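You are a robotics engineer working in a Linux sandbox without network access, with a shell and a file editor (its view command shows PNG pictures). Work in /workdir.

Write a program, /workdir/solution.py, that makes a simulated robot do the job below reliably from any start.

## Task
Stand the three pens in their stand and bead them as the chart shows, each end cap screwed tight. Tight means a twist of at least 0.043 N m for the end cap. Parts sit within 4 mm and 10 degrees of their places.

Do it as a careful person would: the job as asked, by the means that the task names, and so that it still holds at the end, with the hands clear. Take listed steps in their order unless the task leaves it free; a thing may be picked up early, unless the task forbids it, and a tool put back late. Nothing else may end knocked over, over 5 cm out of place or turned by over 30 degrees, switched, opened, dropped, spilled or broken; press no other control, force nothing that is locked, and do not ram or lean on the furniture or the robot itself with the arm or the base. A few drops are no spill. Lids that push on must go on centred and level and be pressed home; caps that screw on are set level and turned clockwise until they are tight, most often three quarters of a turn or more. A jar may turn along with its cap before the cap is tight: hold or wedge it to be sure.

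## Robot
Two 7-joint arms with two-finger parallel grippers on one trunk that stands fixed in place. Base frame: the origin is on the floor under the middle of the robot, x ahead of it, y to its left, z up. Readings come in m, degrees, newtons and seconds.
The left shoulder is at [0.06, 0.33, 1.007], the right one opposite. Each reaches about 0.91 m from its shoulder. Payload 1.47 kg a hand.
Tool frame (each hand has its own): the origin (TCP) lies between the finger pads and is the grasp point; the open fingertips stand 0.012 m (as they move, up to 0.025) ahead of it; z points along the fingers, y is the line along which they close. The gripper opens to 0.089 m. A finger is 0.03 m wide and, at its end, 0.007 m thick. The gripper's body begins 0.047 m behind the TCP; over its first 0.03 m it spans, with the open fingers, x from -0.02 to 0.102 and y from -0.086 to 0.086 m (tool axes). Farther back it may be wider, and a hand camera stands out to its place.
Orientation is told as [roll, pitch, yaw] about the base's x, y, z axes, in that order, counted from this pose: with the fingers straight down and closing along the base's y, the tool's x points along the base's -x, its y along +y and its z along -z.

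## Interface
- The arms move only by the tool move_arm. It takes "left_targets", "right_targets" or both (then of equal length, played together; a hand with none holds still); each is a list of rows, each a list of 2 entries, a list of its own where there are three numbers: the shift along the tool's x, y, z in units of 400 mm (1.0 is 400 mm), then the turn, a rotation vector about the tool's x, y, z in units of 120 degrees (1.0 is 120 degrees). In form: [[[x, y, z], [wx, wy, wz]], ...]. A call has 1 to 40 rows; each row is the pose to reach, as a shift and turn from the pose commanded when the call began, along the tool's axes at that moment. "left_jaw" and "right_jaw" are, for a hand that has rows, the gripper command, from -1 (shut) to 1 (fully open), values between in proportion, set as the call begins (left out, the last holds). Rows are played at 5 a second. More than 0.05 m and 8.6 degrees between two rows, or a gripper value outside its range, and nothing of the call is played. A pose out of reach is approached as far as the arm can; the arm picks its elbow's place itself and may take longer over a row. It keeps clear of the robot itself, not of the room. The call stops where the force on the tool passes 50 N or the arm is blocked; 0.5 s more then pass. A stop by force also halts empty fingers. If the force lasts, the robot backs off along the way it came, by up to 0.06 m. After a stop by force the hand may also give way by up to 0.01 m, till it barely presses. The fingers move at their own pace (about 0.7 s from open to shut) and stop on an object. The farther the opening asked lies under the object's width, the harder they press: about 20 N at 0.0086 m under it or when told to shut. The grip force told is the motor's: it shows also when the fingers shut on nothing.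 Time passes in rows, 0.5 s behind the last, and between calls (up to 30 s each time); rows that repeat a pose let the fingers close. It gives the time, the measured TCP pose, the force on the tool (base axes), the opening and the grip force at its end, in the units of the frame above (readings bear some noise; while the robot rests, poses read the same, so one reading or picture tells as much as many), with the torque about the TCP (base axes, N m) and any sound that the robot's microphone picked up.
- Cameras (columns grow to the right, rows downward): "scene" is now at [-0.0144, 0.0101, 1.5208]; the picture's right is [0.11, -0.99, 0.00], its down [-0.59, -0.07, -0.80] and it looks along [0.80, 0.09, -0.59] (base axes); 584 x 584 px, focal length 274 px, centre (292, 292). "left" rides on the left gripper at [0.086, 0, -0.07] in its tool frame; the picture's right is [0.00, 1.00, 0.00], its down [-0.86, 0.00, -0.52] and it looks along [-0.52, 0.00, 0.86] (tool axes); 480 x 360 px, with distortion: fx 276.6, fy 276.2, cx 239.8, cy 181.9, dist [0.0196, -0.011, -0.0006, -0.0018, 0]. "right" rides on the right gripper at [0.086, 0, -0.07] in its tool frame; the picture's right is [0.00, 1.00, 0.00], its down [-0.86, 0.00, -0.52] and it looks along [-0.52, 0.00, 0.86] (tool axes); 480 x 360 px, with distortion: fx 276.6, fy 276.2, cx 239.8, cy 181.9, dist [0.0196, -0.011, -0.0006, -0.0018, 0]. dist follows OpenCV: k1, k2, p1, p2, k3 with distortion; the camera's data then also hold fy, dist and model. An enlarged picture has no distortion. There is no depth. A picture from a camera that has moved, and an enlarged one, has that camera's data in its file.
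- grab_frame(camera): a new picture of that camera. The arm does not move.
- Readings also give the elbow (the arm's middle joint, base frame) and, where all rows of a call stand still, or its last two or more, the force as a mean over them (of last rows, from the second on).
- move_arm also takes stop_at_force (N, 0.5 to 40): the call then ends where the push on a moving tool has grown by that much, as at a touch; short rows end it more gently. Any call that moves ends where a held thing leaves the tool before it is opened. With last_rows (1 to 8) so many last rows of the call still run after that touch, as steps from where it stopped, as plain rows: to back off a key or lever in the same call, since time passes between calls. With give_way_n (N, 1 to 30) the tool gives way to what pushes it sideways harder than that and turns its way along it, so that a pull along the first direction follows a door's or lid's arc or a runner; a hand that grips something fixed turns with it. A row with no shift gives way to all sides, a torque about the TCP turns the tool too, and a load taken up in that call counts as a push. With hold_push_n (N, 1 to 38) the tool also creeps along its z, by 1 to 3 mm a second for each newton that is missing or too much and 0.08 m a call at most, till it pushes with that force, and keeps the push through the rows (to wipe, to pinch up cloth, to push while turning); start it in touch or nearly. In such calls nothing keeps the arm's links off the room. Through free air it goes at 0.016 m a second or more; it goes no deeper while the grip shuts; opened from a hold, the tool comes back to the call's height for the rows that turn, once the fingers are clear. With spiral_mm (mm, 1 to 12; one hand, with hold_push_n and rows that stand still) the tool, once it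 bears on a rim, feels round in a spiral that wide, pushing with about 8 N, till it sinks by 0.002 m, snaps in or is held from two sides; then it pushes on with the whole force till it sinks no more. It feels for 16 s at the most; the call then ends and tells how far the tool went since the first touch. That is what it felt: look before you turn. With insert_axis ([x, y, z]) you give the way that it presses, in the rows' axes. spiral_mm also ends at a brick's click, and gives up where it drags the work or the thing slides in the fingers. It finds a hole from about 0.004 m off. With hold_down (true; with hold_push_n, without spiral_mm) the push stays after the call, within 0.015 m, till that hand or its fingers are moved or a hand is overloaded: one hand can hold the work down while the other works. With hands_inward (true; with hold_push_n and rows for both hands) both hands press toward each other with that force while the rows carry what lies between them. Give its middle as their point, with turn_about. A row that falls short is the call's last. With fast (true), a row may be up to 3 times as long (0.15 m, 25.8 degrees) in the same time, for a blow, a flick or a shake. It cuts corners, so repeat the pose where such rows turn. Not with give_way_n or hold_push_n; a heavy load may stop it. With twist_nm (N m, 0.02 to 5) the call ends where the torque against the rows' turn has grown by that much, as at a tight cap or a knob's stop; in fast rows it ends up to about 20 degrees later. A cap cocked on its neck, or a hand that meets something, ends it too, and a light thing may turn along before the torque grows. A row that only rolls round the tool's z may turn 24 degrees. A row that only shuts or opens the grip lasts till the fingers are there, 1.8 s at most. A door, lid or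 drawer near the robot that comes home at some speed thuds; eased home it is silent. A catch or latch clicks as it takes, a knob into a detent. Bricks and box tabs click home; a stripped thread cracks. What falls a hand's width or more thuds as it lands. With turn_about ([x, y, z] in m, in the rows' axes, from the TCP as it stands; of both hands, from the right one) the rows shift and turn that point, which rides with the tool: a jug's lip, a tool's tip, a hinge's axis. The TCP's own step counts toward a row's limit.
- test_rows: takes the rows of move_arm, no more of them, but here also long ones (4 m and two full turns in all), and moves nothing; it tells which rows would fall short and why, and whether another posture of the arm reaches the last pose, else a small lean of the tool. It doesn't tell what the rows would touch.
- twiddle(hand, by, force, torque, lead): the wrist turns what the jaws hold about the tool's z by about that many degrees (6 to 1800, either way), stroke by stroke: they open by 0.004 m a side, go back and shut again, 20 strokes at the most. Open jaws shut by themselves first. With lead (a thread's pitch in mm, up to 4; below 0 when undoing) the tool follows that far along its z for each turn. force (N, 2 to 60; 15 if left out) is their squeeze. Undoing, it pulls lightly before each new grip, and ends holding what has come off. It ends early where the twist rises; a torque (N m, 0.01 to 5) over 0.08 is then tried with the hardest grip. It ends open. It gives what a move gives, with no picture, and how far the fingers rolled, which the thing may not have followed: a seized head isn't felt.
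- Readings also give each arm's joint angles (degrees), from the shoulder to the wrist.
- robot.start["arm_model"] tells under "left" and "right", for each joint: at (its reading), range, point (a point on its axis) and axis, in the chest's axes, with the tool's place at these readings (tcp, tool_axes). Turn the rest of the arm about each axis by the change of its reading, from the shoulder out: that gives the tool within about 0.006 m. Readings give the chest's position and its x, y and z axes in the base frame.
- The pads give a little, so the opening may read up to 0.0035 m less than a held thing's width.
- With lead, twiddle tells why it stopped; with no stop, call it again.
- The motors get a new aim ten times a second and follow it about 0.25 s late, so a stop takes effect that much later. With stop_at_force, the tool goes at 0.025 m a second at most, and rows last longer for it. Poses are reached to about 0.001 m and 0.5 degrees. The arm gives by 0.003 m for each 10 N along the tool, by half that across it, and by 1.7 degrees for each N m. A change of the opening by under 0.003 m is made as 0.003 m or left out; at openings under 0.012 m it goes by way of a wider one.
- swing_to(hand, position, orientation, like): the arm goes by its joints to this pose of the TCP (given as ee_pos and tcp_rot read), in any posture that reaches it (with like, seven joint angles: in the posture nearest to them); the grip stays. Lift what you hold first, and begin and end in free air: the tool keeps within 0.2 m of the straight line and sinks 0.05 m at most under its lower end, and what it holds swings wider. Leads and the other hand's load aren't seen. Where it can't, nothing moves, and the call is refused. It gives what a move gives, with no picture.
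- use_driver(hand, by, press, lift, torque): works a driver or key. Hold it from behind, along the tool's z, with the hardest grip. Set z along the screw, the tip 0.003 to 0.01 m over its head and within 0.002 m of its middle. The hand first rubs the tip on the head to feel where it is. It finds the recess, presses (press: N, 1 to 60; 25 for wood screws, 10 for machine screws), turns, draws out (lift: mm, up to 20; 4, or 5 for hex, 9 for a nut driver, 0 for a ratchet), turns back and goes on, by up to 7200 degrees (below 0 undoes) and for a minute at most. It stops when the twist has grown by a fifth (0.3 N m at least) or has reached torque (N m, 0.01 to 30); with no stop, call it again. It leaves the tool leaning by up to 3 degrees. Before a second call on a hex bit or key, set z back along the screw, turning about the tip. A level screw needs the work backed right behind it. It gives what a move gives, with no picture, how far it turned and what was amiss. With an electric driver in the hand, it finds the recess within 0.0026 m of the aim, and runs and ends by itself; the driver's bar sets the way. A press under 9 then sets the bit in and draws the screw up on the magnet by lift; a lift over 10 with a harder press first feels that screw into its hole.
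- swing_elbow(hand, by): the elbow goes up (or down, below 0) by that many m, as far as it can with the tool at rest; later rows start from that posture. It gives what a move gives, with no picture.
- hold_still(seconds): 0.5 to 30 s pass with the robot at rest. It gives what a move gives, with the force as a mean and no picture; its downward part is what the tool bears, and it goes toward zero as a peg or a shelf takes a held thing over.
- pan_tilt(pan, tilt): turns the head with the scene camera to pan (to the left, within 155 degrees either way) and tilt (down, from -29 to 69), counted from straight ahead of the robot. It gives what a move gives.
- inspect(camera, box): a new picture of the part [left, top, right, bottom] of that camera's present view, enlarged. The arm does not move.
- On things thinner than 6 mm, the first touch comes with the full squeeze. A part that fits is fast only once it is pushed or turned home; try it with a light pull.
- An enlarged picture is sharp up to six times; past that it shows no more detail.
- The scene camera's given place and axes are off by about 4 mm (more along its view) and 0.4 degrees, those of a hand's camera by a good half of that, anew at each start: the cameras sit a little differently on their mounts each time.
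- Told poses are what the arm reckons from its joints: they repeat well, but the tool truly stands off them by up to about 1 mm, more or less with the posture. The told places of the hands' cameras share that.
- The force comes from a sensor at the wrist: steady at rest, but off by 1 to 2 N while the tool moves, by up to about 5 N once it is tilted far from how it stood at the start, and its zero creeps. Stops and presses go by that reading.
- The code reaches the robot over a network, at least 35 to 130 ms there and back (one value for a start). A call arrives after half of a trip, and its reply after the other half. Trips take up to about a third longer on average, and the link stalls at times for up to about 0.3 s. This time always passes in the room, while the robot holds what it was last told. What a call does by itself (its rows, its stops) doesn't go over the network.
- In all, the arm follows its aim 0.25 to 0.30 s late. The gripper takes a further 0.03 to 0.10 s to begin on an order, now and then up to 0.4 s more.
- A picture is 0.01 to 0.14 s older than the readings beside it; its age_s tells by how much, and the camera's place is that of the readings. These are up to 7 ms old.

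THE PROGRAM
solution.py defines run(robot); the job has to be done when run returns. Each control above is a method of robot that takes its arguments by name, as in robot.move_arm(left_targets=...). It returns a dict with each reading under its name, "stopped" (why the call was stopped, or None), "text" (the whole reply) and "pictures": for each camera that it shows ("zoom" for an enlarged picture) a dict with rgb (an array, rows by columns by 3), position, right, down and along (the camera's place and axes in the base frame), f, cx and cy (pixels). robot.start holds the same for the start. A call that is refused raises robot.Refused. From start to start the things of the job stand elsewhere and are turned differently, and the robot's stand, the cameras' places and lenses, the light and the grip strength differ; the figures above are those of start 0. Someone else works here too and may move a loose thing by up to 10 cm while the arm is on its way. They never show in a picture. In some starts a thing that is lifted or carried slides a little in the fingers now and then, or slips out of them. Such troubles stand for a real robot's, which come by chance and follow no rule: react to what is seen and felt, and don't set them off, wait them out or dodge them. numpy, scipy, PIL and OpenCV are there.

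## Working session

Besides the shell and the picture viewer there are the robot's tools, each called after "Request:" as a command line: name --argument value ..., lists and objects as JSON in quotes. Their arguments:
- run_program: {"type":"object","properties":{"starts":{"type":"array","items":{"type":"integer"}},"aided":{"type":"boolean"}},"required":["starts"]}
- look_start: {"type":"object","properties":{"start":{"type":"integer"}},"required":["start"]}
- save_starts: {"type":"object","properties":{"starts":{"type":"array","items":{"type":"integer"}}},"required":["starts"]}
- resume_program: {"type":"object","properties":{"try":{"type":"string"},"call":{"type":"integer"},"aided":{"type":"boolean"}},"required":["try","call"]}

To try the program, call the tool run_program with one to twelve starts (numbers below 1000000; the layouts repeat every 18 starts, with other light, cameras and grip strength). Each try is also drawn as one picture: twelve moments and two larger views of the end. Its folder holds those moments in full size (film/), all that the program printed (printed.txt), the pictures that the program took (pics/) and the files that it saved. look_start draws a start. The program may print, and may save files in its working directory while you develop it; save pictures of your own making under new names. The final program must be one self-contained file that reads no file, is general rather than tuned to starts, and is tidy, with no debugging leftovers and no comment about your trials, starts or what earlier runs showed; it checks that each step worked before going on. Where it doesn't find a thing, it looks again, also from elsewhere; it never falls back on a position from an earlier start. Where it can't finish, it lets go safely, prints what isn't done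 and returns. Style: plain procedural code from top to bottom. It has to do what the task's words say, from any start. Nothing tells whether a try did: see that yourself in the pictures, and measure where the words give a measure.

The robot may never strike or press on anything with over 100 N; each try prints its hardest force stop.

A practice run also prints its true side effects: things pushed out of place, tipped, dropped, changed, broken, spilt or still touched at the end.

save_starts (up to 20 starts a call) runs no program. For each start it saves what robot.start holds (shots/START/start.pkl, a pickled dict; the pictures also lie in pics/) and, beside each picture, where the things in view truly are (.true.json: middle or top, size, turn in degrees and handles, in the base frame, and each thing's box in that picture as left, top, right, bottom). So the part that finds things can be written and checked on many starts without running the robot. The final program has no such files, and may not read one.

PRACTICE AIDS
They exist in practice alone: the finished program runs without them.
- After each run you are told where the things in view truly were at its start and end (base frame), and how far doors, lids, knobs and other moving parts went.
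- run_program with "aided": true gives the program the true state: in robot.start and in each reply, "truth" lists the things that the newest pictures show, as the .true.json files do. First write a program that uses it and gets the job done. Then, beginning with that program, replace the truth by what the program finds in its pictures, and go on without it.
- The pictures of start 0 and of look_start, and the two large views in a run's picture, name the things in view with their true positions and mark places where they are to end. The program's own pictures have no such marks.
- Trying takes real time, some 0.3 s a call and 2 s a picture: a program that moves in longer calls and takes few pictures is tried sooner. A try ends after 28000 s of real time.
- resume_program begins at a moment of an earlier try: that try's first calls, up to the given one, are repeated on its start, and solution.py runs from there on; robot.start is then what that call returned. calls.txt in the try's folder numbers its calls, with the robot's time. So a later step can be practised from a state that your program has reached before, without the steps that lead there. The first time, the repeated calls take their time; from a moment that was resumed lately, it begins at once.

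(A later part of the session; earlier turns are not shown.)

```bash
cd /workdir; cat src/p2.py
```

```text
# ---------------------------------------------------------------- moving

def tool(azimuth, tilt):
    """Fingers tilted from straight down towards azimuth, closing level, with the camera on top."""
    return turn('yz', [180 - tilt, azimuth]) @ turn('z', 180)


def radial(hand, point):
    return bearing(point - SHOULDER[hand])


def other(hand):
    return HANDS[hand == 'left']


def pose(job, hand):
    axes = turn('xyz', job.reading[hand + '_tcp_rot']) @ np.diag([-1, 1, -1])
    return np.array(job.reading[hand + '_ee_pos']) + axes @ CORNER, axes


def width(job, hand):
    return job.reading[hand + '_grip_width']


def steps(path, step):
    """The poses of path with others between them, near enough to each other to be rows."""
    poses = path[:1]
    for point, axes in path[1:]:
        start, start_axes = poses[-1]
        spin = Rotation.from_matrix(start_axes.T @ axes).as_rotvec()
        count = int(max(np.linalg.norm(point - start) / step, np.degrees(np.linalg.norm(spin)) / 8.4)) + 1
        poses += [(start + share * (point - start), start_axes @ Rotation.from_rotvec(share * spin).as_matrix())
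                  for share in np.arange(1, count + 1) / count]
    return poses


def move(job, hand, path, opening=None, step=0.04, **options):
    """Takes the hand through the poses of path; tells why it was stopped, or None."""
    poses = steps([job.aim[hand]] + path, step)
    if opening is not None:
        options[hand + '_jaw'] = float(np.clip(2 * opening / 0.089 - 1, -1, 1))
    for first in range(0, len(poses) - 1, 40):
        (start, start_axes), *rest = poses[first:first + 41]
        rows = [[((start_axes.T @ (point - axes @ CORNER - start) + CORNER) / 0.4).tolist(),
                 (Rotation.from_matrix(start_axes.T @ axes).as_rotvec(degrees=True) / 120).tolist()]
                for point, axes in rest]
        job.reading = job.robot.move_arm(**{hand + '_targets': rows}, **options)
        if job.reading['stopped']:
            job.aim[hand] = pose(job, hand)
            return job.reading['stopped']
        job.aim[hand] = rest[-1]
    return None


def glide(job, hand, path, opening=None, step=0.04):
    """A move through free air, which has to arrive."""
    stopped = move(job, hand, path + path[-1:], opening, step)
    if stopped or np.linalg.norm(pose(job, hand)[0] - path[-1][0]) > 0.004:
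        job.aim[hand] = pose(job, hand)
        raise Trouble(f'the {hand} hand did not get to its place ({stopped})')


def set_fingers(job, hand, opening):
    move(job, hand, [job.aim[hand]], opening)
    return width(job, hand)


def wrist_at(hand, point, axes):
    """Where the wrist is at a pose: up the tool's axis, and beside it towards the robot and downwards."""
    aside = heading(radial(hand, point)) + UP
    aside -= axes[:, 2] * (aside @ axes[:, 2])
    return point - axes @ (CORNER + 0.247 * UP) - 0.076 * aside / np.linalg.norm(aside)


def spare_reach(hand, point, axes):
    return ARM_SPAN - np.linalg.norm(wrist_at(hand, point, axes) - SHOULDER[hand])


def aspect(axes):
    """Azimuth and tilt of a hand's orientation."""
    return bearing(axes[:, 1]) + 90, np.degrees(np.arctan2(axes[2, 0], -axes[2, 2]))


def facing_out(hand, point):
    """The pose in which a hand travels: it faces straight out from the shoulder."""
    return point, tool(radial(hand, point), LOOK_TILT)


def way_out(hand, point, axes, z):
    """Poses from a pose up to the height z, where the hand turns till it faces out; all drawn in to be in reach."""
    ahead, top = radial(hand, point), at_height(point, max(z, point[2]))
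    poses = [(point + 0.3 * (top - point), axes), (top, axes), (top, tool(ahead, aspect(axes)[1])),
             facing_out(hand, top)]
    return [(place + 1.2 * min(spare_reach(hand, place, turned) - 0.005, 0) * heading(ahead), turned)
            for place, turned in poses]


def arc(hand, start, end):
    """The poses that a hand passes when it swings from one point to another."""
    ends = [(radial(hand, point), apart(point, SHOULDER[hand]), point[2]) for point in (start, end)]
    return [facing_out(hand, at_height(SHOULDER[hand] + radius * heading(azimuth), z))
            for azimuth, radius, z in np.linspace(*ends, 12)]


def swing(job, hand, point):
    """Goes by the joints to face out at point, with the elbow up and the wrist unwound."""
    point, axes = facing_out(hand, point)
    wrist = wrist_at(hand, point, axes) - SHOULDER[hand]
    span = np.linalg.norm(wrist)
    lift = np.degrees(np.arcsin(wrist[2] / span) + np.arccos((UPPER ** 2 + span ** 2 - LOWER ** 2) / (2 * UPPER * span)))
    bend = np.degrees(np.arccos((span ** 2 - UPPER ** 2 - LOWER ** 2) / (2 * UPPER * LOWER)))
    shoulder, elbow = 80 - lift, 23 + bend
    like = [radial(hand, point) * (-1 if hand == 'left' else 1), shoulder, 0, elbow, 0,
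            180 - LOOK_TILT - shoulder - elbow, 0]
    angles = Rotation.from_matrix(axes @ np.diag([-1, 1, -1])).as_euler('xyz', degrees=True)
    try:
        job.reading = job.robot.swing_to(hand=hand, position=(point - axes @ CORNER).tolist(),
                                         orientation=angles.tolist(), like=like)
    except job.robot.Refused:
        log('swing refused')
        glide(job, hand, [(point, axes)])
    job.aim[hand] = pose(job, hand) if job.reading['stopped'] else (point, axes)
    if job.reading['stopped']:
        raise Trouble(f'the {hand} arm was stopped in a swing')


def travel(job, hand, point, axes, opening=None):
    """Goes up, across and down to a pose; above the pens where the lower way isn't clear."""
    ways = []
    for end in (job.aim[hand], (point, axes)):
        low = way_out(hand, *end, LOW_Z)
        ways.append(low if is_clear(job, steps(low[1:], 0.02), 0.02) else way_out(hand, *end, HIGH_Z))
    out, back = ways
    corners = [out[-1][0], back[-1][0]]
    if not is_clear(job, arc(hand, *corners), 0.03):
        corners[1:1] = [way_out(hand, *facing_out(hand, corner), HIGH_Z)[-1][0] for corner in corners]
    if not all(map(np.allclose, job.aim[hand], out[-1])) and move(job, hand, out):
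        raise Trouble(f'the {hand} hand was stopped on its way up')
    for corner in corners[1:]:
        if not np.allclose(corner, job.aim[hand][0]):
            swing(job, hand, corner)
    glide(job, hand, back[-2::-1] + [(point, axes)], opening)


def park(job, hand):
    if np.linalg.norm(job.aim[hand][0] - PARK[hand]) > 0.001:
        travel(job, hand, *facing_out(hand, PARK[hand]))


def let_go(job, hand):
    """Opens the fingers a little and draws them back along themselves."""
    job.held.pop(hand, None)
    point, axes = job.aim[hand]
    set_fingers(job, hand, width(job, hand) + 0.012)
    glide(job, hand, [(point - 0.045 * axes[:, 2], axes)], step=0.025)


# ---------------------------------------------------------------- keeping clear

def block(low, high, spacing):
    """Points on the faces of a box."""
    sides = [np.linspace(a, b, int((b - a) / spacing) + 2) for a, b in zip(low, high)]
    points = np.stack(np.meshgrid(*sides), -1).reshape(-1, 3)
    return points[((points == low) | (points == high)).any(1)]


@lru_cache
def hand_shape(opening):
    """Points on a hand with its camera, in tool axes from the fingers' corner."""
    finger = block((-0.015, 0, -0.044), (0.015, 0.008, 0.025), 0.003)
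    finger[:, 1] = opening / 2 + finger[:, 1] * np.interp(finger[:, 2], [-0.04, 0.01], [2.5, 1])
    half = 0.055 + 0.35 * opening
    return np.vstack([finger, finger * [1, -1, 1], block((-0.022, -half, -0.08), (0.022, half, -0.044), 0.01),
                      block((-0.04, -0.055, -0.2), (0.04, 0.055, -0.08), 0.02),
                      block((0.03, -0.022, -0.11), (0.105, 0.022, -0.048), 0.015)]) - CORNER


def in_frame(thing, points):
    """Level coordinates of points along and across a thing."""
    return ((points - thing.centre) @ turn('z', thing.yaw))[..., :2]


def outside(thing, half, points):
    """How far points lie outside a thing's rectangle (below 0 within it)."""
    over = np.abs(in_frame(thing, points)) - half[:2]
    return np.linalg.norm(np.maximum(over, 0), axis=-1) + np.minimum(over.max(-1), 0)


def floor_under(job, point):
    return at_height(point, MAT_Z if outside(job.mat, MAT_HALF, point) < 0 else TABLE_Z)


def hole(stand, pen, z=STAND_Z):
    return at_height(stand.centre + (1 - pen.index) * HOLE_PITCH * heading(stand.yaw), z)


def clearance(job, points, ignore=None, parts=True):
    """The least distance from points to the things on the table."""
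    z = points[:, 2]
    gaps = [np.maximum(outside(job.stand, STAND_HALF, points), z - STAND_Z),
            np.maximum(outside(job.rack, RACK_HALF, points), z - RACK_Z - 0.01)]
    for pen in job.pens:
        if pen is not ignore and pen.standing:
            gaps.append(np.maximum(apart(points, hole(job.stand, pen)) - 0.011, z - TIP_Z - 0.012))
    for part in job.parts:
        if parts and part is not ignore:
            gaps.append(np.maximum(apart(points, part.centre) - PARTS[part.kind][0], z - MAT_Z - PARTS[part.kind][1]))
    return np.min(gaps)


def is_clear(job, poses, margin):
    return job.home is None or all(clearance(job, point + hand_shape(LOOK_OPENING) @ axes.T) > margin
                                   for point, axes in poses)


def elbow_y(hand, point, axes):
    """How far to the right the elbow comes at a pose: it swings out as the hand turns to the left."""
    azimuth, tilt = aspect(axes)
    ahead = radial(hand, point)
    swivel = np.clip(wrap(azimuth - ahead), 0, 38) * (0.006 if tilt > 45 else 0.0025)
    return SHOULDER[hand][1] + 0.23 * heading(ahead)[1] - swivel


def room(job, hand, point, axes, opening, ignore=None):
    """How much room a hand has at a pose, counted up to a comfortable 0.01 m; below 0 if the pose won't do."""
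    wrist = wrist_at(hand, point, axes)
    if spare_reach(hand, point, axes) < 0 or min(wrist[1], elbow_y(hand, point, axes)) < job.mat.centre[1] - SIDE_ROOM:
        return -1
    points = point + hand_shape(opening) @ axes.T
    gaps = [0.01, clearance(job, points, ignore), wrist[2] - 0.06 - MAT_Z]
    if point[2] < MAT_Z - 0.001:
        gaps.append(np.maximum(outside(job.mat, MAT_HALF, points), points[:, 2] - MAT_Z).min())
    return min(gaps)


def best_axes(job, hand, point, tilt, opening, ignore=None):
    """The room and the orientation of the best pose at point; facing straight out from the shoulder is liked."""
    ahead = radial(hand, point)
    rated = [(room(job, hand, point, tool(ahead + off, tilt), opening, ignore), off) for off in range(-90, 91, 5)]
    gap, off = max(rated, key=lambda option: option[0] - 0.00005 * abs(option[1]))
    return gap, tool(ahead + off, tilt)


# ---------------------------------------------------------------- looking

def as_camera(picture):
    return {key: np.array(picture[key]) for key in ('rgb', 'position', 'right', 'down', 'along', 'f', 'cx', 'cy')}


def photograph(job, camera, points):
    """An enlarged picture of what lies round points, from the scene camera or a hand's."""
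    if camera == 'scene':
        cam, shift = job.scene_cam, job.shift['scene']
    else:
        point, axes = pose(job, camera)
        mount = job.mount[camera]
        cam = {**mount, **{key: axes @ mount[key] for key in ('right', 'down', 'along')},
               'position': point + axes @ mount['position']}
        shift = axes @ job.shift[camera]
    size = np.array(cam['rgb'].shape[1::-1])
    pixels = project(cam, points - shift)
    half = size * np.clip((np.ptp(pixels, axis=0) / size).max(), 1 / 6, 1) / 2
    middle = np.clip((pixels.min(0) + pixels.max(0)) / 2, half, size - half)
    reply = job.robot.inspect(camera=camera, box=[int(edge) for edge in (*(middle - half), *(middle + half))])
    cam = as_camera(reply['pictures']['zoom'])
    cam['position'] = cam['position'] + shift
    gain = job.gain[camera]
    cam['rgb'] = np.float32(np.minimum(cam['rgb'] * gain, 255 * gain.min()))
    return cam


def look(job, camera, centre, half, step):
    return top_view(photograph(job, camera, square(centre, half)), centre, half, step)


def balance(job, camera):
    """Sets a camera's colour gains so that the mat shows grey."""
    rgb = look(job, camera, job.mat.centre - [0.04, 0, 0], (0.1, 0.25), 0.003).rgb.reshape(-1, 3) + 1
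    job.gain[camera] = job.gain[camera] / np.median(rgb / rgb.mean(1, keepdims=True), 0)


def calibrate(job, hand):
    """Finds where a hand's camera really sits, from how the inner edges of the open fingers show."""
    point, axes = pose(job, hand)
    corners = [point + axes @ (PAD_CORNER - CORNER + [0, side * LOOK_OPENING / 2, 0]) for side in (-1, 1)]
    cam = photograph(job, hand, square(point, 0.036))
    slope = cv2.Sobel(cv2.GaussianBlur(np.log(cam['rgb'].mean(2) + 10), (0, 0), 1), -1, 1, 0)
    offsets = np.stack(np.meshgrid(*[np.arange(-45, 45, 0.5)] * 2), -1)
    run = np.linspace(0.004, 0.02, 30)[:, None]
    found = []
    for side, corner in zip((-1, 1), corners):
        edge = project(cam, corner + np.vstack([run * axes[:, 0], -run * axes[:, 2]]))
        score = -side * sum(sample(slope, offsets + pixel) for pixel in edge)
        found.append(project(cam, corner) + offsets.reshape(-1, 2)[score.argmax()])
    fit = least_squares(lambda mm: (project(cam, corners - axes @ mm / 1000) - found).ravel(), np.zeros(3))
    job.shifts[hand].append(job.shift[hand] + fit.x / 1000)
    job.shift[hand] = np.median(job.shifts[hand], axis=0)


def note_stand(job, found):
    """Keeps the numbering of the holes: the stand's yaw points to the first one."""
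    before = job.stand.yaw if job.stand else 75
    job.stand = SimpleNamespace(centre=found.centre, yaw=before + wrap(found.yaw - before, 180))


def spot_stand(job):
    view = look(job, 'scene', at_height(job.mat.centre, STAND_Z), (0.26, 0.45), 0.003)
    found = best_fit(view, stand_shape, range(0, 180, 4), 0.35, 'brown')
    if found.score < 0.35:
        raise Trouble('the stand is not to be seen')
    view = look(job, 'scene', found.centre, 0.15, 0.001)
    note_stand(job, best_fit(view, stand_shape, found.yaw + np.arange(-4, 4.1, 0.5), 0.01))


def measure_stand(job, hand):
    """Measures the stand with a hand's camera from where the hand is."""
    cam = photograph(job, hand, square(job.stand.centre, 0.25))
    found = best_fit(top_view(cam, job.stand.centre, 0.25, 0.002), stand_shape,
                     job.stand.yaw + np.arange(-45, 46, 3), 0.14, 'brown')
    found = best_fit(top_view(cam, found.centre, 0.14, 0.0007), stand_shape,
                     found.yaw + np.arange(-3, 3.1, 0.5), 0.01)
    log('stand', hand, found)
    if found.score < 0.38:
        raise Trouble('the hand does not see the stand')
    note_stand(job, found)


def visit_stand(job, hand, opening=None):
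    """Brings a hand before the stand and measures it from there."""
    park(job, other(hand))
    azimuth = radial(hand, job.stand.centre)
    travel(job, hand, at_height(job.stand.centre, HIGH_Z) - 0.13 * heading(azimuth), tool(azimuth, LOOK_TILT), opening)
    if not job.shifts[hand]:
        balance(job, hand)
        calibrate(job, hand)
    measure_stand(job, hand)


def spot_parts(job, view):
    """What looks like a loose bead or cap in a view of the scene camera."""
    scores = []
    for kind in PARTS:
        bodies = [part_surface(kind) @ turn('z', yaw).T for yaw in range(0, 90, 15 if 'cube' in kind else 90)]
        share = area_mean(view, tint(view.rgb, kind), 0.8 * bodies[0])
        scores.append(np.max([edge_match(view, [body]) for body in bodies], 0) * np.minimum(share + 0.3, 1))
    busy = view.edges[0] + view.edges[2]
    clutter = (9 * area_mean(view, busy, ring(0.033, 0)) - 4 * area_mean(view, busy, ring(0.022, 0))) / 5
    best = np.max(scores, 0)
    peaks = (best == cv2.dilate(best, np.ones((41, 41)))) & (best - clutter / 2 > 0.25)
    found = []
    for row, column in np.argwhere(peaks):
        near = {kind: score[max(row - 5, 0):row + 6, max(column - 5, 0):column + 6].max()
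                for kind, score in zip(PARTS, scores)}
        kind = max(near, key=near.get)
        point = view.points[row, column]
        centre = onto_level(view.cam, point, floor_under(job, point)[2] + PARTS[kind][1] / 2)
        ray = np.array([onto_level(view.cam, point, z) for z in np.arange(MAT_Z, TIP_Z, 0.005)])
        if clearance(job, ray, parts=False) > 0.004 and outside(job.rack, RACK_HALF + 0.015, centre) > 0:
            found.append(SimpleNamespace(kind=kind, centre=centre, checked=False, likeness=near,
                                         score=best[row, column] - clutter[row, column] / 2))
    return found


def note_parts(job, found):
    for part in sorted(found, key=lambda part: -part.score):
        if all(apart(part.centre, known.centre) > 0.014 for known in job.parts):
            job.parts.append(part)
    log('parts', *[f'{p.kind} {(p.centre[:2] * 1000).round()} {p.score:.2f};' for p in job.parts])


def survey(job):
    """With both hands out of the way, finds the mat, the stand and the loose parts."""
    for hand in HANDS:
        park(job, hand)
    spot_mat(job)
    spot_stand(job)
    job.parts, found = [], []
    for along in (-0.375, -0.125, 0.125, 0.375):
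        centre = job.mat.centre + along * heading(job.mat.yaw) + [-0.03, 0, 0.007]
        parts = spot_parts(job, look(job, 'scene', centre, (0.2, 0.16), 0.0008))
        found += [part for part in parts if abs(part.centre[1] - centre[1]) < 0.14
                  and outside(job.mat, MAT_HALF, part.centre) < (0.12 if part.centre[0] < 0.75 else 0)]
    note_parts(job, found)


def search(job):
    """Looks for loose parts from above with the hands' cameras, which also see behind things."""
    for hand, along in (('left', 0.36), ('left', 0.12), ('right', -0.12), ('right', -0.36)):
        park(job, other(hand))
        centre = job.mat.centre + along * heading(job.mat.yaw) + [0.1, 0, 0.007]
        travel(job, hand, at_height(centre, HIGH_Z) - [0.06, 0, 0], tool(radial(hand, centre), LOOK_TILT), 0.085)
        for ahead in (0, -0.22):
            parts = spot_parts(job, look(job, hand, centre + [ahead, 0, 0], 0.15, 0.0008))
            note_parts(job, [part for part in parts if part.centre[0] < job.mat.centre[0] + 0.17])


def spot_mat(job):
    view = look(job, 'scene', np.array([0.71, 0.0, MAT_Z]), (0.27, 0.55), 0.002)
    job.mat = best_fit(view, lambda yaw: slab_shape(MAT_HALF, yaw), np.arange(80, 100.1, 1), 0.2)
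    if job.mat.score < 0.25:
        raise Trouble('the mat is not to be seen')


def lying_pen_shape(yaw):
    return pen_shape(turn('yz', [90, yaw]))


def spot_pen(job, pen):
    """Finds a lying pen with the scene camera; its place is its collar's, its yaw that of its rod."""
    view = look(job, 'scene', at_height(job.mat.centre, RACK_Z) - [0.03, 0, 0], (0.2, 0.5), 0.002)
    found = best_fit(view, lying_pen_shape, range(0, 360, 6), 0.5, pen.colour)
    log('spot', pen.colour, found)
    if found.score < 0.25 or found.share < 0.15:
        raise Trouble(f'the {pen.colour} pen is not to be seen')
    pen.centre, pen.yaw = found.centre, found.yaw


def stack_top(parts):
    """The height of the top of the parts on a pen."""
    return COLLAR_Z + sum(PARTS[kind][1] for kind in parts) + (0.003 if 'end cap' in parts else 0)


def rod_shape(pen, lean):
    """The free end of a pen's rod, from its tip, and the top part if little of the rod shows.

    The tip is off plumb by lean.
    """
    free = TIP_Z - stack_top(pen.parts)
    bodies = [np.vstack([ring(ROD_RADIUS, -0.002), ring(ROD_RADIUS, -min(free, 0.05))])] if free > 0 else []
    if free < 0.012:
        bodies.append(part_surface(pen.parts[-1]) - (free + PARTS[pen.parts[-1]][1] / 2) * UP)
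    return [body + body[:, 2:] * lean / (TIP_Z - PIVOT_Z) for body in bodies]


def peer(job, hand, pen, axes, side):
    """A picture of a standing pen from in front and from one side."""
    plumb = hole(job.stand, pen, TIP_Z)
    point = plumb + turn('z', bearing(axes[:, 2])) @ [-0.06, 0.04 * side, 0.04]
    start, start_axes = job.aim[hand]
    glide(job, hand, [(at_height(start, max(start[2], point[2])), start_axes), (point, axes)])
    return photograph(job, hand, square(plumb - 0.01 * UP, 0.03))


def find_tip(job, hand, pen, axes):
    """Measures where the tip of a standing pen's rod is: where its lines in two pictures cross."""
    cams = [peer(job, hand, pen, axes, side) for side in (1, -1)]
    tip = plumb = hole(job.stand, pen, TIP_Z)
    for cam in cams:
        keep('tip', cam, pen=pen, plumb=plumb, hand=hand)
    lean = np.zeros(3)
    for step, reach, spread in ((0.0004, 0.015, 0.003), (0.0002, 0.003, 0.001)):
        first, second = (top_view(cam, tip, 0.024 + reach, step) for cam in cams)
        leans = [lean + spread * np.array([x, y, 0]) for x in (-1, 0, 1) for y in (-1, 0, 1)]
        found = best_fit(first, lambda lean: rod_shape(pen, lean), leans, reach, also=[second])
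        tip, lean = found.centre, found.yaw
    log('tip', pen.colour, len(pen.parts), ((tip - plumb)[:2] * 1000).round(1), f'{found.score:.2f}')
    if found.score < 0.3:
        raise Trouble(f'the tip of the {pen.colour} pen is not where it was')
    return tip


def shows_on_top(job, hand, pen, axes, parts):
    """Whether the last of parts is to be seen on a pen, at the height that they give it."""
    kind = parts[-1]
    middle = hole(job.stand, pen, stack_top(parts) - PARTS[kind][1] / 2)
    view = top_view(peer(job, hand, pen, axes, 0), middle, 0.026, 0.0003)
    keep('stack', view, pen=pen, parts=parts, hand=hand)
    surface = part_surface(kind)
    found = best_fit(view, lambda yaw: [surface @ turn('z', yaw).T], range(0, 90, 5 if 'cube' in kind else 90),
                     0.008, kind)
    log('top', kind, found)
    return found.score > 0.42
```

```bash
cd /workdir; sed -n 1,420p src/p3.py
```

```text
# ---------------------------------------------------------------- picking up and putting down

def pick(job, hand, name, size, point, axes):
    """Takes a thing of a width from the pose above, with the fingers' corner at point, and lifts it."""
    stopped = move(job, hand, [(point, axes)], stop_at_force=6)
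    grip = set_fingers(job, hand, 0)
    log('pick', name, f'{grip:.4f}', stopped, ((pose(job, hand)[0] - point) * 1000).round(1))
    if not size - 0.004 < grip < size + 0.002:
        raise Trouble(f'the fingers missed the {name}')
    job.held[hand] = SimpleNamespace(point=point, axes=axes)
    glide(job, hand, [(point + 0.03 * UP, axes)], step=0.015)


def put_down(job, hand, point, axes):
    travel(job, hand, point + 0.012 * UP, axes)
    move(job, hand, [(point, axes)], step=0.003, stop_at_force=3)
    let_go(job, hand)


# ---------------------------------------------------------------- pens

PEN_GRIP = np.array([0.015, 0.0, -0.004])  # where a pen lies between the fingers, from their corner
GRIP_TO_COLLAR = 0.034


def take_pen(job, hand, pen):
    """Picks a lying pen up by its barrel."""
    park(job, other(hand))
    azimuth = radial(hand, pen.centre)
    travel(job, hand, pen.centre + 0.07 * UP - 0.04 * heading(azimuth), tool(azimuth, LOOK_TILT), LOOK_OPENING)
    found = best_fit(look(job, hand, pen.centre, 0.11, 0.0005), lying_pen_shape,
                     pen.yaw + np.arange(-8, 8.1, 1), 0.02, pen.colour)
    log('pen', pen.colour, found)
    if found.score < 0.25 or found.share < 0.15:
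        raise Trouble(f'the {pen.colour} pen is not where it was')
    rod = heading(found.yaw)
    roll = 12 * np.sign(np.cross(UP, rod) @ heading(azimuth))
    axes = Rotation.from_rotvec(roll * rod, degrees=True).as_matrix() @ tool(found.yaw, PEN_TILT - 90)
    point = found.centre - GRIP_TO_COLLAR * rod - axes @ PEN_GRIP
    glide(job, hand, [(point + 0.06 * UP - 0.02 * heading(azimuth), axes), (point + 0.02 * UP, axes)], 0.022)
    pick(job, hand, f'{pen.colour} pen', 2 * BARREL_RADIUS, point, axes)
    back = -0.06 * heading(azimuth)
    glide(job, hand, [(point + back + 0.1 * UP, axes),
                      (at_height(point + back, HIGH_Z), tool(azimuth, LOOK_TILT))])


def stand_pen(job, pen):
    hand = min(HANDS, key=lambda hand: apart(pen.centre, SHOULDER[hand]))
    take_pen(job, hand, pen)
    visit_stand(job, hand)
    gap, axes = best_axes(job, hand, hole(job.stand, pen, HOLD_Z), PEN_TILT, PEN_OPENING)
    if gap < 0.002:
        raise Trouble(f'the hole for the {pen.colour} pen is out of reach')
    home = at_height(hole(job.stand, pen) - axes @ PEN_GRIP, STAND_Z)
    above = (home + 0.038 * UP, axes)
    glide(job, hand, way_out(hand, *above, HIGH_Z)[::-1] + [above])
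    keep('held pen', photograph(job, hand, square(job.aim[hand][0], 0.03)), pen=pen, hand=hand)
    if not move(job, hand, [(home + 0.003 * UP, axes)], stop_at_force=6):
        move(job, hand, [(home - 0.006 * UP, axes)], step=0.0015, stop_at_force=4)
    point = pose(job, hand)[0]
    log('insert', f'{gap:.3f} {point[2] - STAND_Z:.4f}', job.reading[hand + '_contact_force'])
    if not -0.004 < point[2] - STAND_Z < 0.016:
        raise Trouble(f'the {pen.colour} pen did not go into its hole')
    glide(job, hand, [(point + 0.002 * UP, axes)])
    pen.standing = True
    let_go(job, hand)


def hold_pen(job, hand, pen):
    """Grips a standing pen by its barrel, just above the stand; gives the hand's orientation."""
    visit_stand(job, hand)
    gap, axes = best_axes(job, hand, hole(job.stand, pen, HOLD_Z), PEN_TILT, PEN_OPENING, pen)
    if gap < 0.002:
        raise Trouble(f'the {hand} hand has no room to hold the {pen.colour} pen')
    point = hole(job.stand, pen, HOLD_Z) + 0.004 * heading(bearing(axes[:, 2]))
    travel(job, hand, point - 0.045 * axes[:, 2], axes, PEN_OPENING)
    stopped = move(job, hand, [(point, axes)], stop_at_force=6)
    grip = set_fingers(job, hand, 0)
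    log('hold', hand, f'{gap:.4f} {grip:.4f}', round(bearing(axes[:, 2])), stopped)
    if stopped or not 0.007 < grip < 0.013:
        raise Trouble(f'the {hand} hand did not get hold of the {pen.colour} pen')
    return axes


# ---------------------------------------------------------------- loose parts

def family(kind):
    return HUES.get(kind.split()[0])


def fit_part(view, kind, reach):
    """Fits a part's outline, upright or lying; tilt and yaw tell the way of its axis."""
    lying = range(0, 360 if kind == 'end cap' else 180, 10)
    choices = [(0, yaw) for yaw in range(0, 90, 3)] if 'cube' in kind else [(0, 0)] + [(90, yaw) for yaw in lying]
    surface = part_surface(kind)
    found = best_fit(view, lambda angles: [surface @ turn('yz', angles).T], choices, reach, kind)
    found.kind, (found.tilt, found.yaw) = kind, found.yaw
    return found


def find_bore(view, found):
    """Sets the tilt and yaw of a round bead or a cube by where its dark bore shows; if it doesn't, it lies."""
    half = PARTS[found.kind][1] / 2
    rings = np.array([ring(0.0017, half - 0.0008), ring(0.0045, half - 0.0008)])
    light = view.cam['rgb'].max(2)
    darkness = {}
    for angles in [(0, found.yaw)] + [(tilt, yaw) for tilt in range(20, 71, 5) for yaw in range(0, 360, 8)]:
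        bore, around = sample(light, project(view.cam, found.centre + rings @ turn('yz', angles).T))
        darkness[angles] = bore.mean() / np.percentile(around, 25)
        if 'cube' in found.kind:
            break
    angles = min(darkness, key=darkness.get)
    log('bore', f'{darkness[angles]:.2f}', angles)
    found.tilt, found.yaw = angles if darkness[angles] < 0.85 else (90, found.yaw + 90 * np.random.randint(2) * ('cube' in found.kind))


def measure_rim(job, hand, place):
    """Corrects the mat's place by how its rim runs near a place."""
    view = look(job, hand, at_height(place, MAT_Z), 0.045, 0.0007)
    inner = slab_shape(MAT_HALF - 0.004, job.mat.yaw)[:1]
    shape = [body + job.mat.centre - view.centre for body in slab_shape(MAT_HALF, job.mat.yaw) + inner]
    shift = best_fit(view, lambda _: shape, [0], 0.008).centre - view.centre
    keep('rim', view, hand=hand, mat=job.mat, shift=shift)
    log('rim', (shift * 1000).round(1))
    job.mat.centre = job.mat.centre + shift


def examine(job, hand, part):
    """Looks at a loose part from straight above: what it is, where, and how it lies. Tells if it is there."""
    park(job, other(hand))
    job.parts = [known for known in job.parts if known is not part]
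    for height in (0.05, 0.1, 0.2):
        point = floor_under(job, part.centre) + height * UP
        gap, axes = best_axes(job, hand, point, LOOK_TILT, LOOK_OPENING)
        if gap > 0.005:
            break
    else:
        return False
    travel(job, hand, point, axes, LOOK_OPENING)
    if len(job.shifts[hand]) < 3:
        calibrate(job, hand)
    if abs(outside(job.mat, MAT_HALF, part.centre) - 0.01) < 0.025:
        measure_rim(job, hand, part.centre)
    view = look(job, hand, floor_under(job, part.centre) + PARTS[part.kind][1] / 2 * UP, 0.034, 0.00025)
    keep('examine', view, hand=hand, kind=part.kind)
    found = max((fit_part(view, kind, 0.018) for kind in PARTS if family(kind) == family(part.kind)),
                key=lambda found: found.score)
    log('examine', hand, part.kind, found, ((found.centre - part.centre)[:2] * 1000).round(1))
    if found.score < 0.45:
        return False
    if 'round' in found.kind or 'cube' in found.kind:
        find_bore(view, found)
    radius, height = PARTS[found.kind][:2]
    middle = floor_under(job, found.centre)[2] + (radius if found.tilt else height / 2)
    part.centre = onto_level(view.cam, found.centre, middle)
    part.kind, part.tilt, part.yaw, part.checked = found.kind, found.tilt, found.yaw, True
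    job.parts.append(part)
    return True


def opening_for(kind):
    return 2 * PARTS[kind][0] + 0.01


def grasps(job, hand, part, tilts):
    """The workable ways to grip a part, each with its margin: the lesser of the room and the hold."""
    if 'cube' in part.kind or part.tilt and 'round' not in part.kind:
        azimuths = part.yaw + np.arange(0, 360, 90 if 'cube' in part.kind else 180)
    else:
        azimuths = range(0, 360, 10)
    found = []
    for azimuth, tilt, setback in product(azimuths, tilts, (0, 0.0015, 0.003, 0.005, 0.008)):
        axes, off = tool(azimuth, tilt), abs(wrap(azimuth - radial(hand, part.centre)))
        point = floor_under(job, part.centre) - setback * heading(azimuth) + 0.03 * max(-axes[2, 0], 0) * UP
        grip = axes.T @ (part.centre - point)
        hold = min(grip[0], -grip[2], 0.0025)
        if hold > 0.001 and off < (165 if tilt < 30 else 65):
            gap = room(job, hand, point, axes, opening_for(part.kind), part)
            if gap > 0.0005:
                merit = min(gap, hold) + 0.1 * gap - 0.000005 * off - 0.01 * setback
                found.append(SimpleNamespace(point=point, axes=axes, tilt=tilt, grip=grip, merit=merit))
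    return found


def grasp_part(job, hand, part, grasp):
    above = grasp.point + 0.015 * UP
    if np.trace(grasp.axes.T @ job.aim[hand][1]) > 2.4:
        glide(job, hand, [(at_height(above, job.aim[hand][0][2]), grasp.axes), (above, grasp.axes)],
              opening_for(part.kind))
    else:
        travel(job, hand, above, grasp.axes, opening_for(part.kind))
    job.parts = [known for known in job.parts if known is not part]
    pick(job, hand, part.kind, 2 * PARTS[part.kind][0], grasp.point, grasp.axes)
    job.held[hand].grip = grasp.grip


def relay(job, hand, part):
    """Moves a part to a free spot on the mat that both hands reach, and turns it upright as far as it can."""
    way = turn('yz', [part.tilt, part.yaw]) @ UP
    options = []
    for grasp, tilt in product(grasps(job, hand, part, (-15, 0, 10, 25, 40, 60)), range(-15, 61, 5)):
        upward = (tool(0, tilt) @ grasp.axes.T @ way)[2]
        askew = np.degrees(np.arccos(np.clip(upward if part.kind == 'end cap' else abs(upward), -1, 1)))
        options.append((grasp.merit - 0.00004 * askew, grasp, tilt, askew))
    if not options:
        raise Trouble(f'the {hand} hand has no room to take the {part.kind}')
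    _, grasp, tilt, askew = max(options, key=lambda option: option[0])
    spots = []
    for x, y in product((-0.11, -0.08, -0.05), np.arange(-0.24, 0.25, 0.02)):
        spot = np.array([job.mat.centre[0] + x, y, MAT_Z])
        axes = tool(radial(hand, spot), tilt)
        height = max(PARTS[part.kind][1] / 2 - (axes @ grasp.grip)[2], -0.03 * axes[2, 0], 0)
        point = at_height(spot - axes @ grasp.grip, MAT_Z + height)
        if spare_reach(hand, point, axes) > 0.015 and room(job, hand, point, axes, 0.035, part) > 0.005:
            spots.append((min(clearance(job, spot[None], part), 0.05) - 0.03 * apart(spot, part.centre), spot, point, axes))
    if not spots:
        raise Trouble(f'there is no free spot for the {part.kind}')
    _, spot, point, axes = max(spots, key=lambda option: option[0])
    log('relay', f'{grasp.merit:.4f}', round(bearing(grasp.axes[:, 0] - grasp.axes[:, 2] * 0)), grasp.tilt, tilt, round(askew), (grasp.grip * 1000).round(1), spot.round(3))
    grasp_part(job, hand, part, grasp)
    put_down(job, hand, point, axes)
    part.centre = spot + PARTS[part.kind][1] / 2 * UP
    job.parts.append(part)


def likeliest(job, kind):
    """The loose part that is most likely to be of a kind, or None."""
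    options = [part for part in job.parts if part.kind == kind or family(part.kind) == family(kind) and not part.checked]
    return max(options, default=None, key=lambda part: part.checked + part.score
               + 3 * (part.likeness[kind] - max(part.likeness.values())))


def take_part(job, kind, tilt, hands):
    """Picks up an upright part of a kind with one of hands; gives that hand."""
    searched = False
    for _ in range(20):
        part = likeliest(job, kind)
        if part is None and not searched:
            search(job)
            searched = True
            continue
        if part is None:
            break
        hand = max(HANDS, key=lambda hand: 0.02 * (hand in hands) - 0.01 * apart(part.centre, SHOULDER[hand])
                   + best_axes(job, hand, at_height(part.centre, MAT_Z), tilt, opening_for(kind), part)[0])
        if examine(job, hand, part) and part.kind == kind:
            direct = grasps(job, hand, part, [tilt]) if hand in hands and not part.tilt else []
            if direct:
                grasp = max(direct, key=lambda grasp: grasp.merit)
                log('grasp', f'{grasp.merit:.4f}', round(bearing(grasp.axes[:, 2]) - radial(hand, grasp.point)), (grasp.grip * 1000).round(1))
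                grasp_part(job, hand, part, grasp)
                return hand
            relay(job, hand, part)
    raise Trouble(f'no {kind} could be taken')


# ---------------------------------------------------------------- threading and capping

def held_foot(job, hand, kind):
    """Measures where the foot of the held part is, from the fingers' corner, in tool axes."""
    point, axes = pose(job, hand)
    height = PARTS[kind][1]
    view = look(job, hand, point + axes @ job.held[hand].grip, 0.018, 0.00015)
    keep('held', view, hand=hand, kind=kind)
    body = part_surface(kind) @ turn('z', bearing(axes[:, 2])).T
    bore = [] if kind == 'end cap' else [ring(0.0022, height / 2 - 0.0008), ring(0.003, height / 2)]
    found = best_fit(view, lambda _: [body] + bore, [0], 0.006)
    log('held', f'{found.score:.2f}', ((found.centre - view.centre) @ turn('z', bearing(axes[:, 2])) * 1000).round(1)[:2])
    return axes.T @ (found.centre - height / 2 * UP - point)


def lower_onto_rod(job, hand, pen, kind, axes, depth, enough):
    """Lowers the held part over a rod's tip, by depth at the most and at least by enough; gives the tip."""
    for attempt in range(6):
        tip = find_tip(job, hand, pen, axes)
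        aim = tip - axes @ held_foot(job, hand, kind) + (attempt > 1) * 0.001 * heading(90 * attempt)
        glide(job, hand, [(aim + 0.03 * UP, axes), (aim + 0.03 * UP, axes), (aim + 0.004 * UP, axes)], step=0.02)
        lag = at_height(aim - pose(job, hand)[0], 0)
        down = (hole(job.stand, pen, PIVOT_Z) - tip) / (TIP_Z - PIVOT_Z)
        path = [(aim + lag + way * down, axes) for way in (-0.003, depth)]
        stopped = move(job, hand, path, step=0.0012 if kind == 'end cap' else 0.004, stop_at_force=4)
        sunk = aim[2] - pose(job, hand)[0][2]
        log('lower', kind, f'{depth:.4f} {sunk:.4f}', (lag[:2] * 1000).round(1), bool(stopped), job.reading[hand + '_contact_force'])
        if width(job, hand) < PARTS[kind][0]:
            break
        if sunk > enough:
            return tip
    raise Trouble(f'the {kind} did not go onto the {pen.colour} pen')


def thread(job, pen, kind):
    hand = take_part(job, kind, BEAD_TILT, HANDS)
    visit_stand(job, hand)
    plumb = hole(job.stand, pen, TIP_Z)
    gap, axes = best_axes(job, hand, plumb - 0.02 * UP, BEAD_TILT, opening_for(kind), pen)
    depth = max(depth for depth in np.linspace(0.01, TIP_Z - stack_top(pen.parts) - 0.002, 12)
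                if depth == 0.01 or room(job, hand, plumb - depth * UP, axes, opening_for(kind), pen) > 0.004)
    lower_onto_rod(job, hand, pen, kind, axes, depth, 0.006)
    let_go(job, hand)
    if not shows_on_top(job, hand, pen, axes, pen.parts + [kind]):
        raise Trouble(f'the {kind} is not on the {pen.colour} pen')
    pen.parts.append(kind)


def stroke_range(job, hand, pen, holder_axes):
    """The azimuths that a hand can take round a pen's cap beside the hand that holds the pen."""
    top = hole(job.stand, pen, TIP_Z)
    side = 1 if hand == 'right' else -1
    azimuths = radial(hand, top) + np.arange(-40, 41, 2.5)
    return [azimuth for azimuth in azimuths if spare_reach(hand, top, tool(azimuth, CAP_TILT)) > 0.008
            and side * (azimuth - bearing(holder_axes[:, 2])) > 20]


def screw(job, hand, pen, centre, azimuths):
    """Turns a cap clockwise stroke by stroke, till the twist ends the strokes before and after two firm ones."""
    start, end = (centre, tool(max(azimuths), CAP_TILT)), (centre, tool(min(azimuths), CAP_TILT))
    limits = TIGHT * np.array([1.25, 1.25, 2, 2, 1.25, 1.25])
    stage, turned = 0, []
    for _ in range(int(3000 / np.ptp(azimuths))):
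        glide(job, hand, [job.aim[hand], start], opening_for('end cap'))
        job.aim[hand] = pose(job, hand)
        move(job, hand, [start, start], 0)
        if not 0.009 < width(job, hand) < 0.015:
            pen.parts.pop()
            raise Trouble(f'the end cap came off the {pen.colour} pen')
        stopped = move(job, hand, [end], twist_nm=limits[stage])
        turned.append(round(wrap(max(azimuths) - aspect(pose(job, hand)[1])[0])))
        stage = stage + 1 if stopped or limits[stage] > limits[0] else 0
        if stage == len(limits):
            log('screwed', sum(turned), turned, job.reading[hand + '_grip_force'])
            return
    log('screwed NOT', sum(turned), turned, job.reading[hand + '_grip_force'])
    raise Trouble(f'the end cap of the {pen.colour} pen does not get tight')


def cap_pen(job, pen):
    hand = max(HANDS, key=lambda hand: capping_reach(job.stand, pen, hand))
    if 'end cap' not in pen.parts:
        take_part(job, 'end cap', CAP_TILT, [hand])
    azimuths = stroke_range(job, hand, pen, hold_pen(job, other(hand), pen))
    axes = tool(max(azimuths) if hand == 'right' else min(azimuths), CAP_TILT)
    log('cap', hand, min(azimuths), max(azimuths))
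    travel(job, hand, hole(job.stand, pen, HIGH_Z + 0.02) - 0.06 * heading(bearing(axes[:, 2])), axes)
    if 'end cap' in pen.parts:
        tip = find_tip(job, hand, pen, axes)
        glide(job, hand, [(tip + 0.03 * UP, axes), (tip - CAP_SINK * UP, axes)], opening_for('end cap'), step=0.01)
    else:
        tip = lower_onto_rod(job, hand, pen, 'end cap', axes, CAP_SINK + 0.003, CAP_SINK - 0.0015)
        pen.parts.append('end cap')
        del job.held[hand]
    screw(job, hand, pen, tip - (CAP_SINK + 0.001) * UP, azimuths)
    pen.tight = True
    set_fingers(job, hand, opening_for('end cap'))
    glide(job, hand, [(tip + 0.04 * UP, job.aim[hand][1]), (tip + 0.04 * UP, axes)])
    pen.tight = bool(shows_on_top(job, hand, pen, axes, pen.parts))
    park(job, hand)
    let_go(job, other(hand))
    if not pen.tight:
        raise Trouble(f'the end cap does not sit on the {pen.colour} pen')


# ---------------------------------------------------------------- shifting the stand

def capping_reach(stand, pen, hand):
    """The reach that the arms have to spare when hand caps a pen and the other one holds it."""
    holder, top = other(hand), hole(stand, pen, TIP_Z)
    across = wrap(stand.yaw + 90 - radial(holder, top), 180)
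    azimuth = radial(holder, top) + across - np.clip(across, -33, 33)
    return min(spare_reach(holder, at_height(top, HOLD_Z), tool(azimuth, PEN_TILT)),
               spare_reach(holder, top, tool(radial(holder, top), BEAD_TILT)),
               spare_reach(hand, top, tool(radial(hand, top) + 25, CAP_TILT)))


def out_of_reach(job, stand):
    """By how much the arms would fall short of the pens in a stand."""
    return sum(max(0.008 - max(capping_reach(stand, pen, hand) for hand in HANDS), 0) for pen in job.pens)


def out_of_place(job, stand):
    """By how much a stand would be too far from where it was found."""
    return max(apart(stand.centre, job.home.centre) - 0.025, 0) + 0.002 * max(abs(stand.yaw - job.home.yaw) - 15, 0)


def dragged(stand, pen, shift):
    """Where the stand goes when it is dragged by a pen."""
    arm = hole(stand, pen) - stand.centre
    spin = np.degrees(np.cross(arm, shift)[2] / (arm @ arm + 0.11 ** 2))
    return SimpleNamespace(centre=stand.centre + arm + shift - turn('z', spin) @ arm, yaw=stand.yaw + spin)


def crowding(job, stand):
    """How far a stand would run into the things round it or off the mat."""
    corners = stand.centre + square(0, STAND_HALF) @ turn('z', stand.yaw).T
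    things = np.array([part.centre for part in job.parts] + [job.rack.centre])
    margins = np.r_[[0.02] * len(job.parts), 0.09]
    return np.maximum(margins - outside(stand, STAND_HALF, things), 0).sum() + \
        np.maximum(outside(job.mat, MAT_HALF, corners), 0).sum()


def shift_stand(job, fault):
    """Drags the stand by its pens, a little at a time, as long as that lessens a fault of its place."""
    for _ in range(8):
        if not fault(job, job.stand):
            return
        options = [(fault(job, job.stand) + 0.3 * crowding(job, job.stand) - 0.002, None, None, None)]
        for pen, hand in product([pen for pen in job.pens if pen.standing], HANDS):
            point = hole(job.stand, pen, HOLD_Z)
            gap, axes = best_axes(job, hand, point, PEN_TILT, PEN_OPENING, pen)
            for length, azimuth in product((0.015, 0.03, 0.045, 0.06), range(0, 360, 20)):
                shift = length * heading(azimuth)
                if gap > 0.003 and spare_reach(hand, point + shift, axes) > 0.005:
                    after = dragged(job.stand, pen, shift)
                    cost = fault(job, after) + 0.3 * crowding(job, after) + 0.02 * length
                    options.append((cost + 0.01 * apart(point, SHOULDER[hand]) - 0.008, pen, hand, shift))
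        _, pen, hand, shift = min(options, key=lambda option: option[0])
        if pen is None:
            return
        log('drag', f'{fault(job, job.stand):.4f}', pen.colour, hand, shift.round(3))
```

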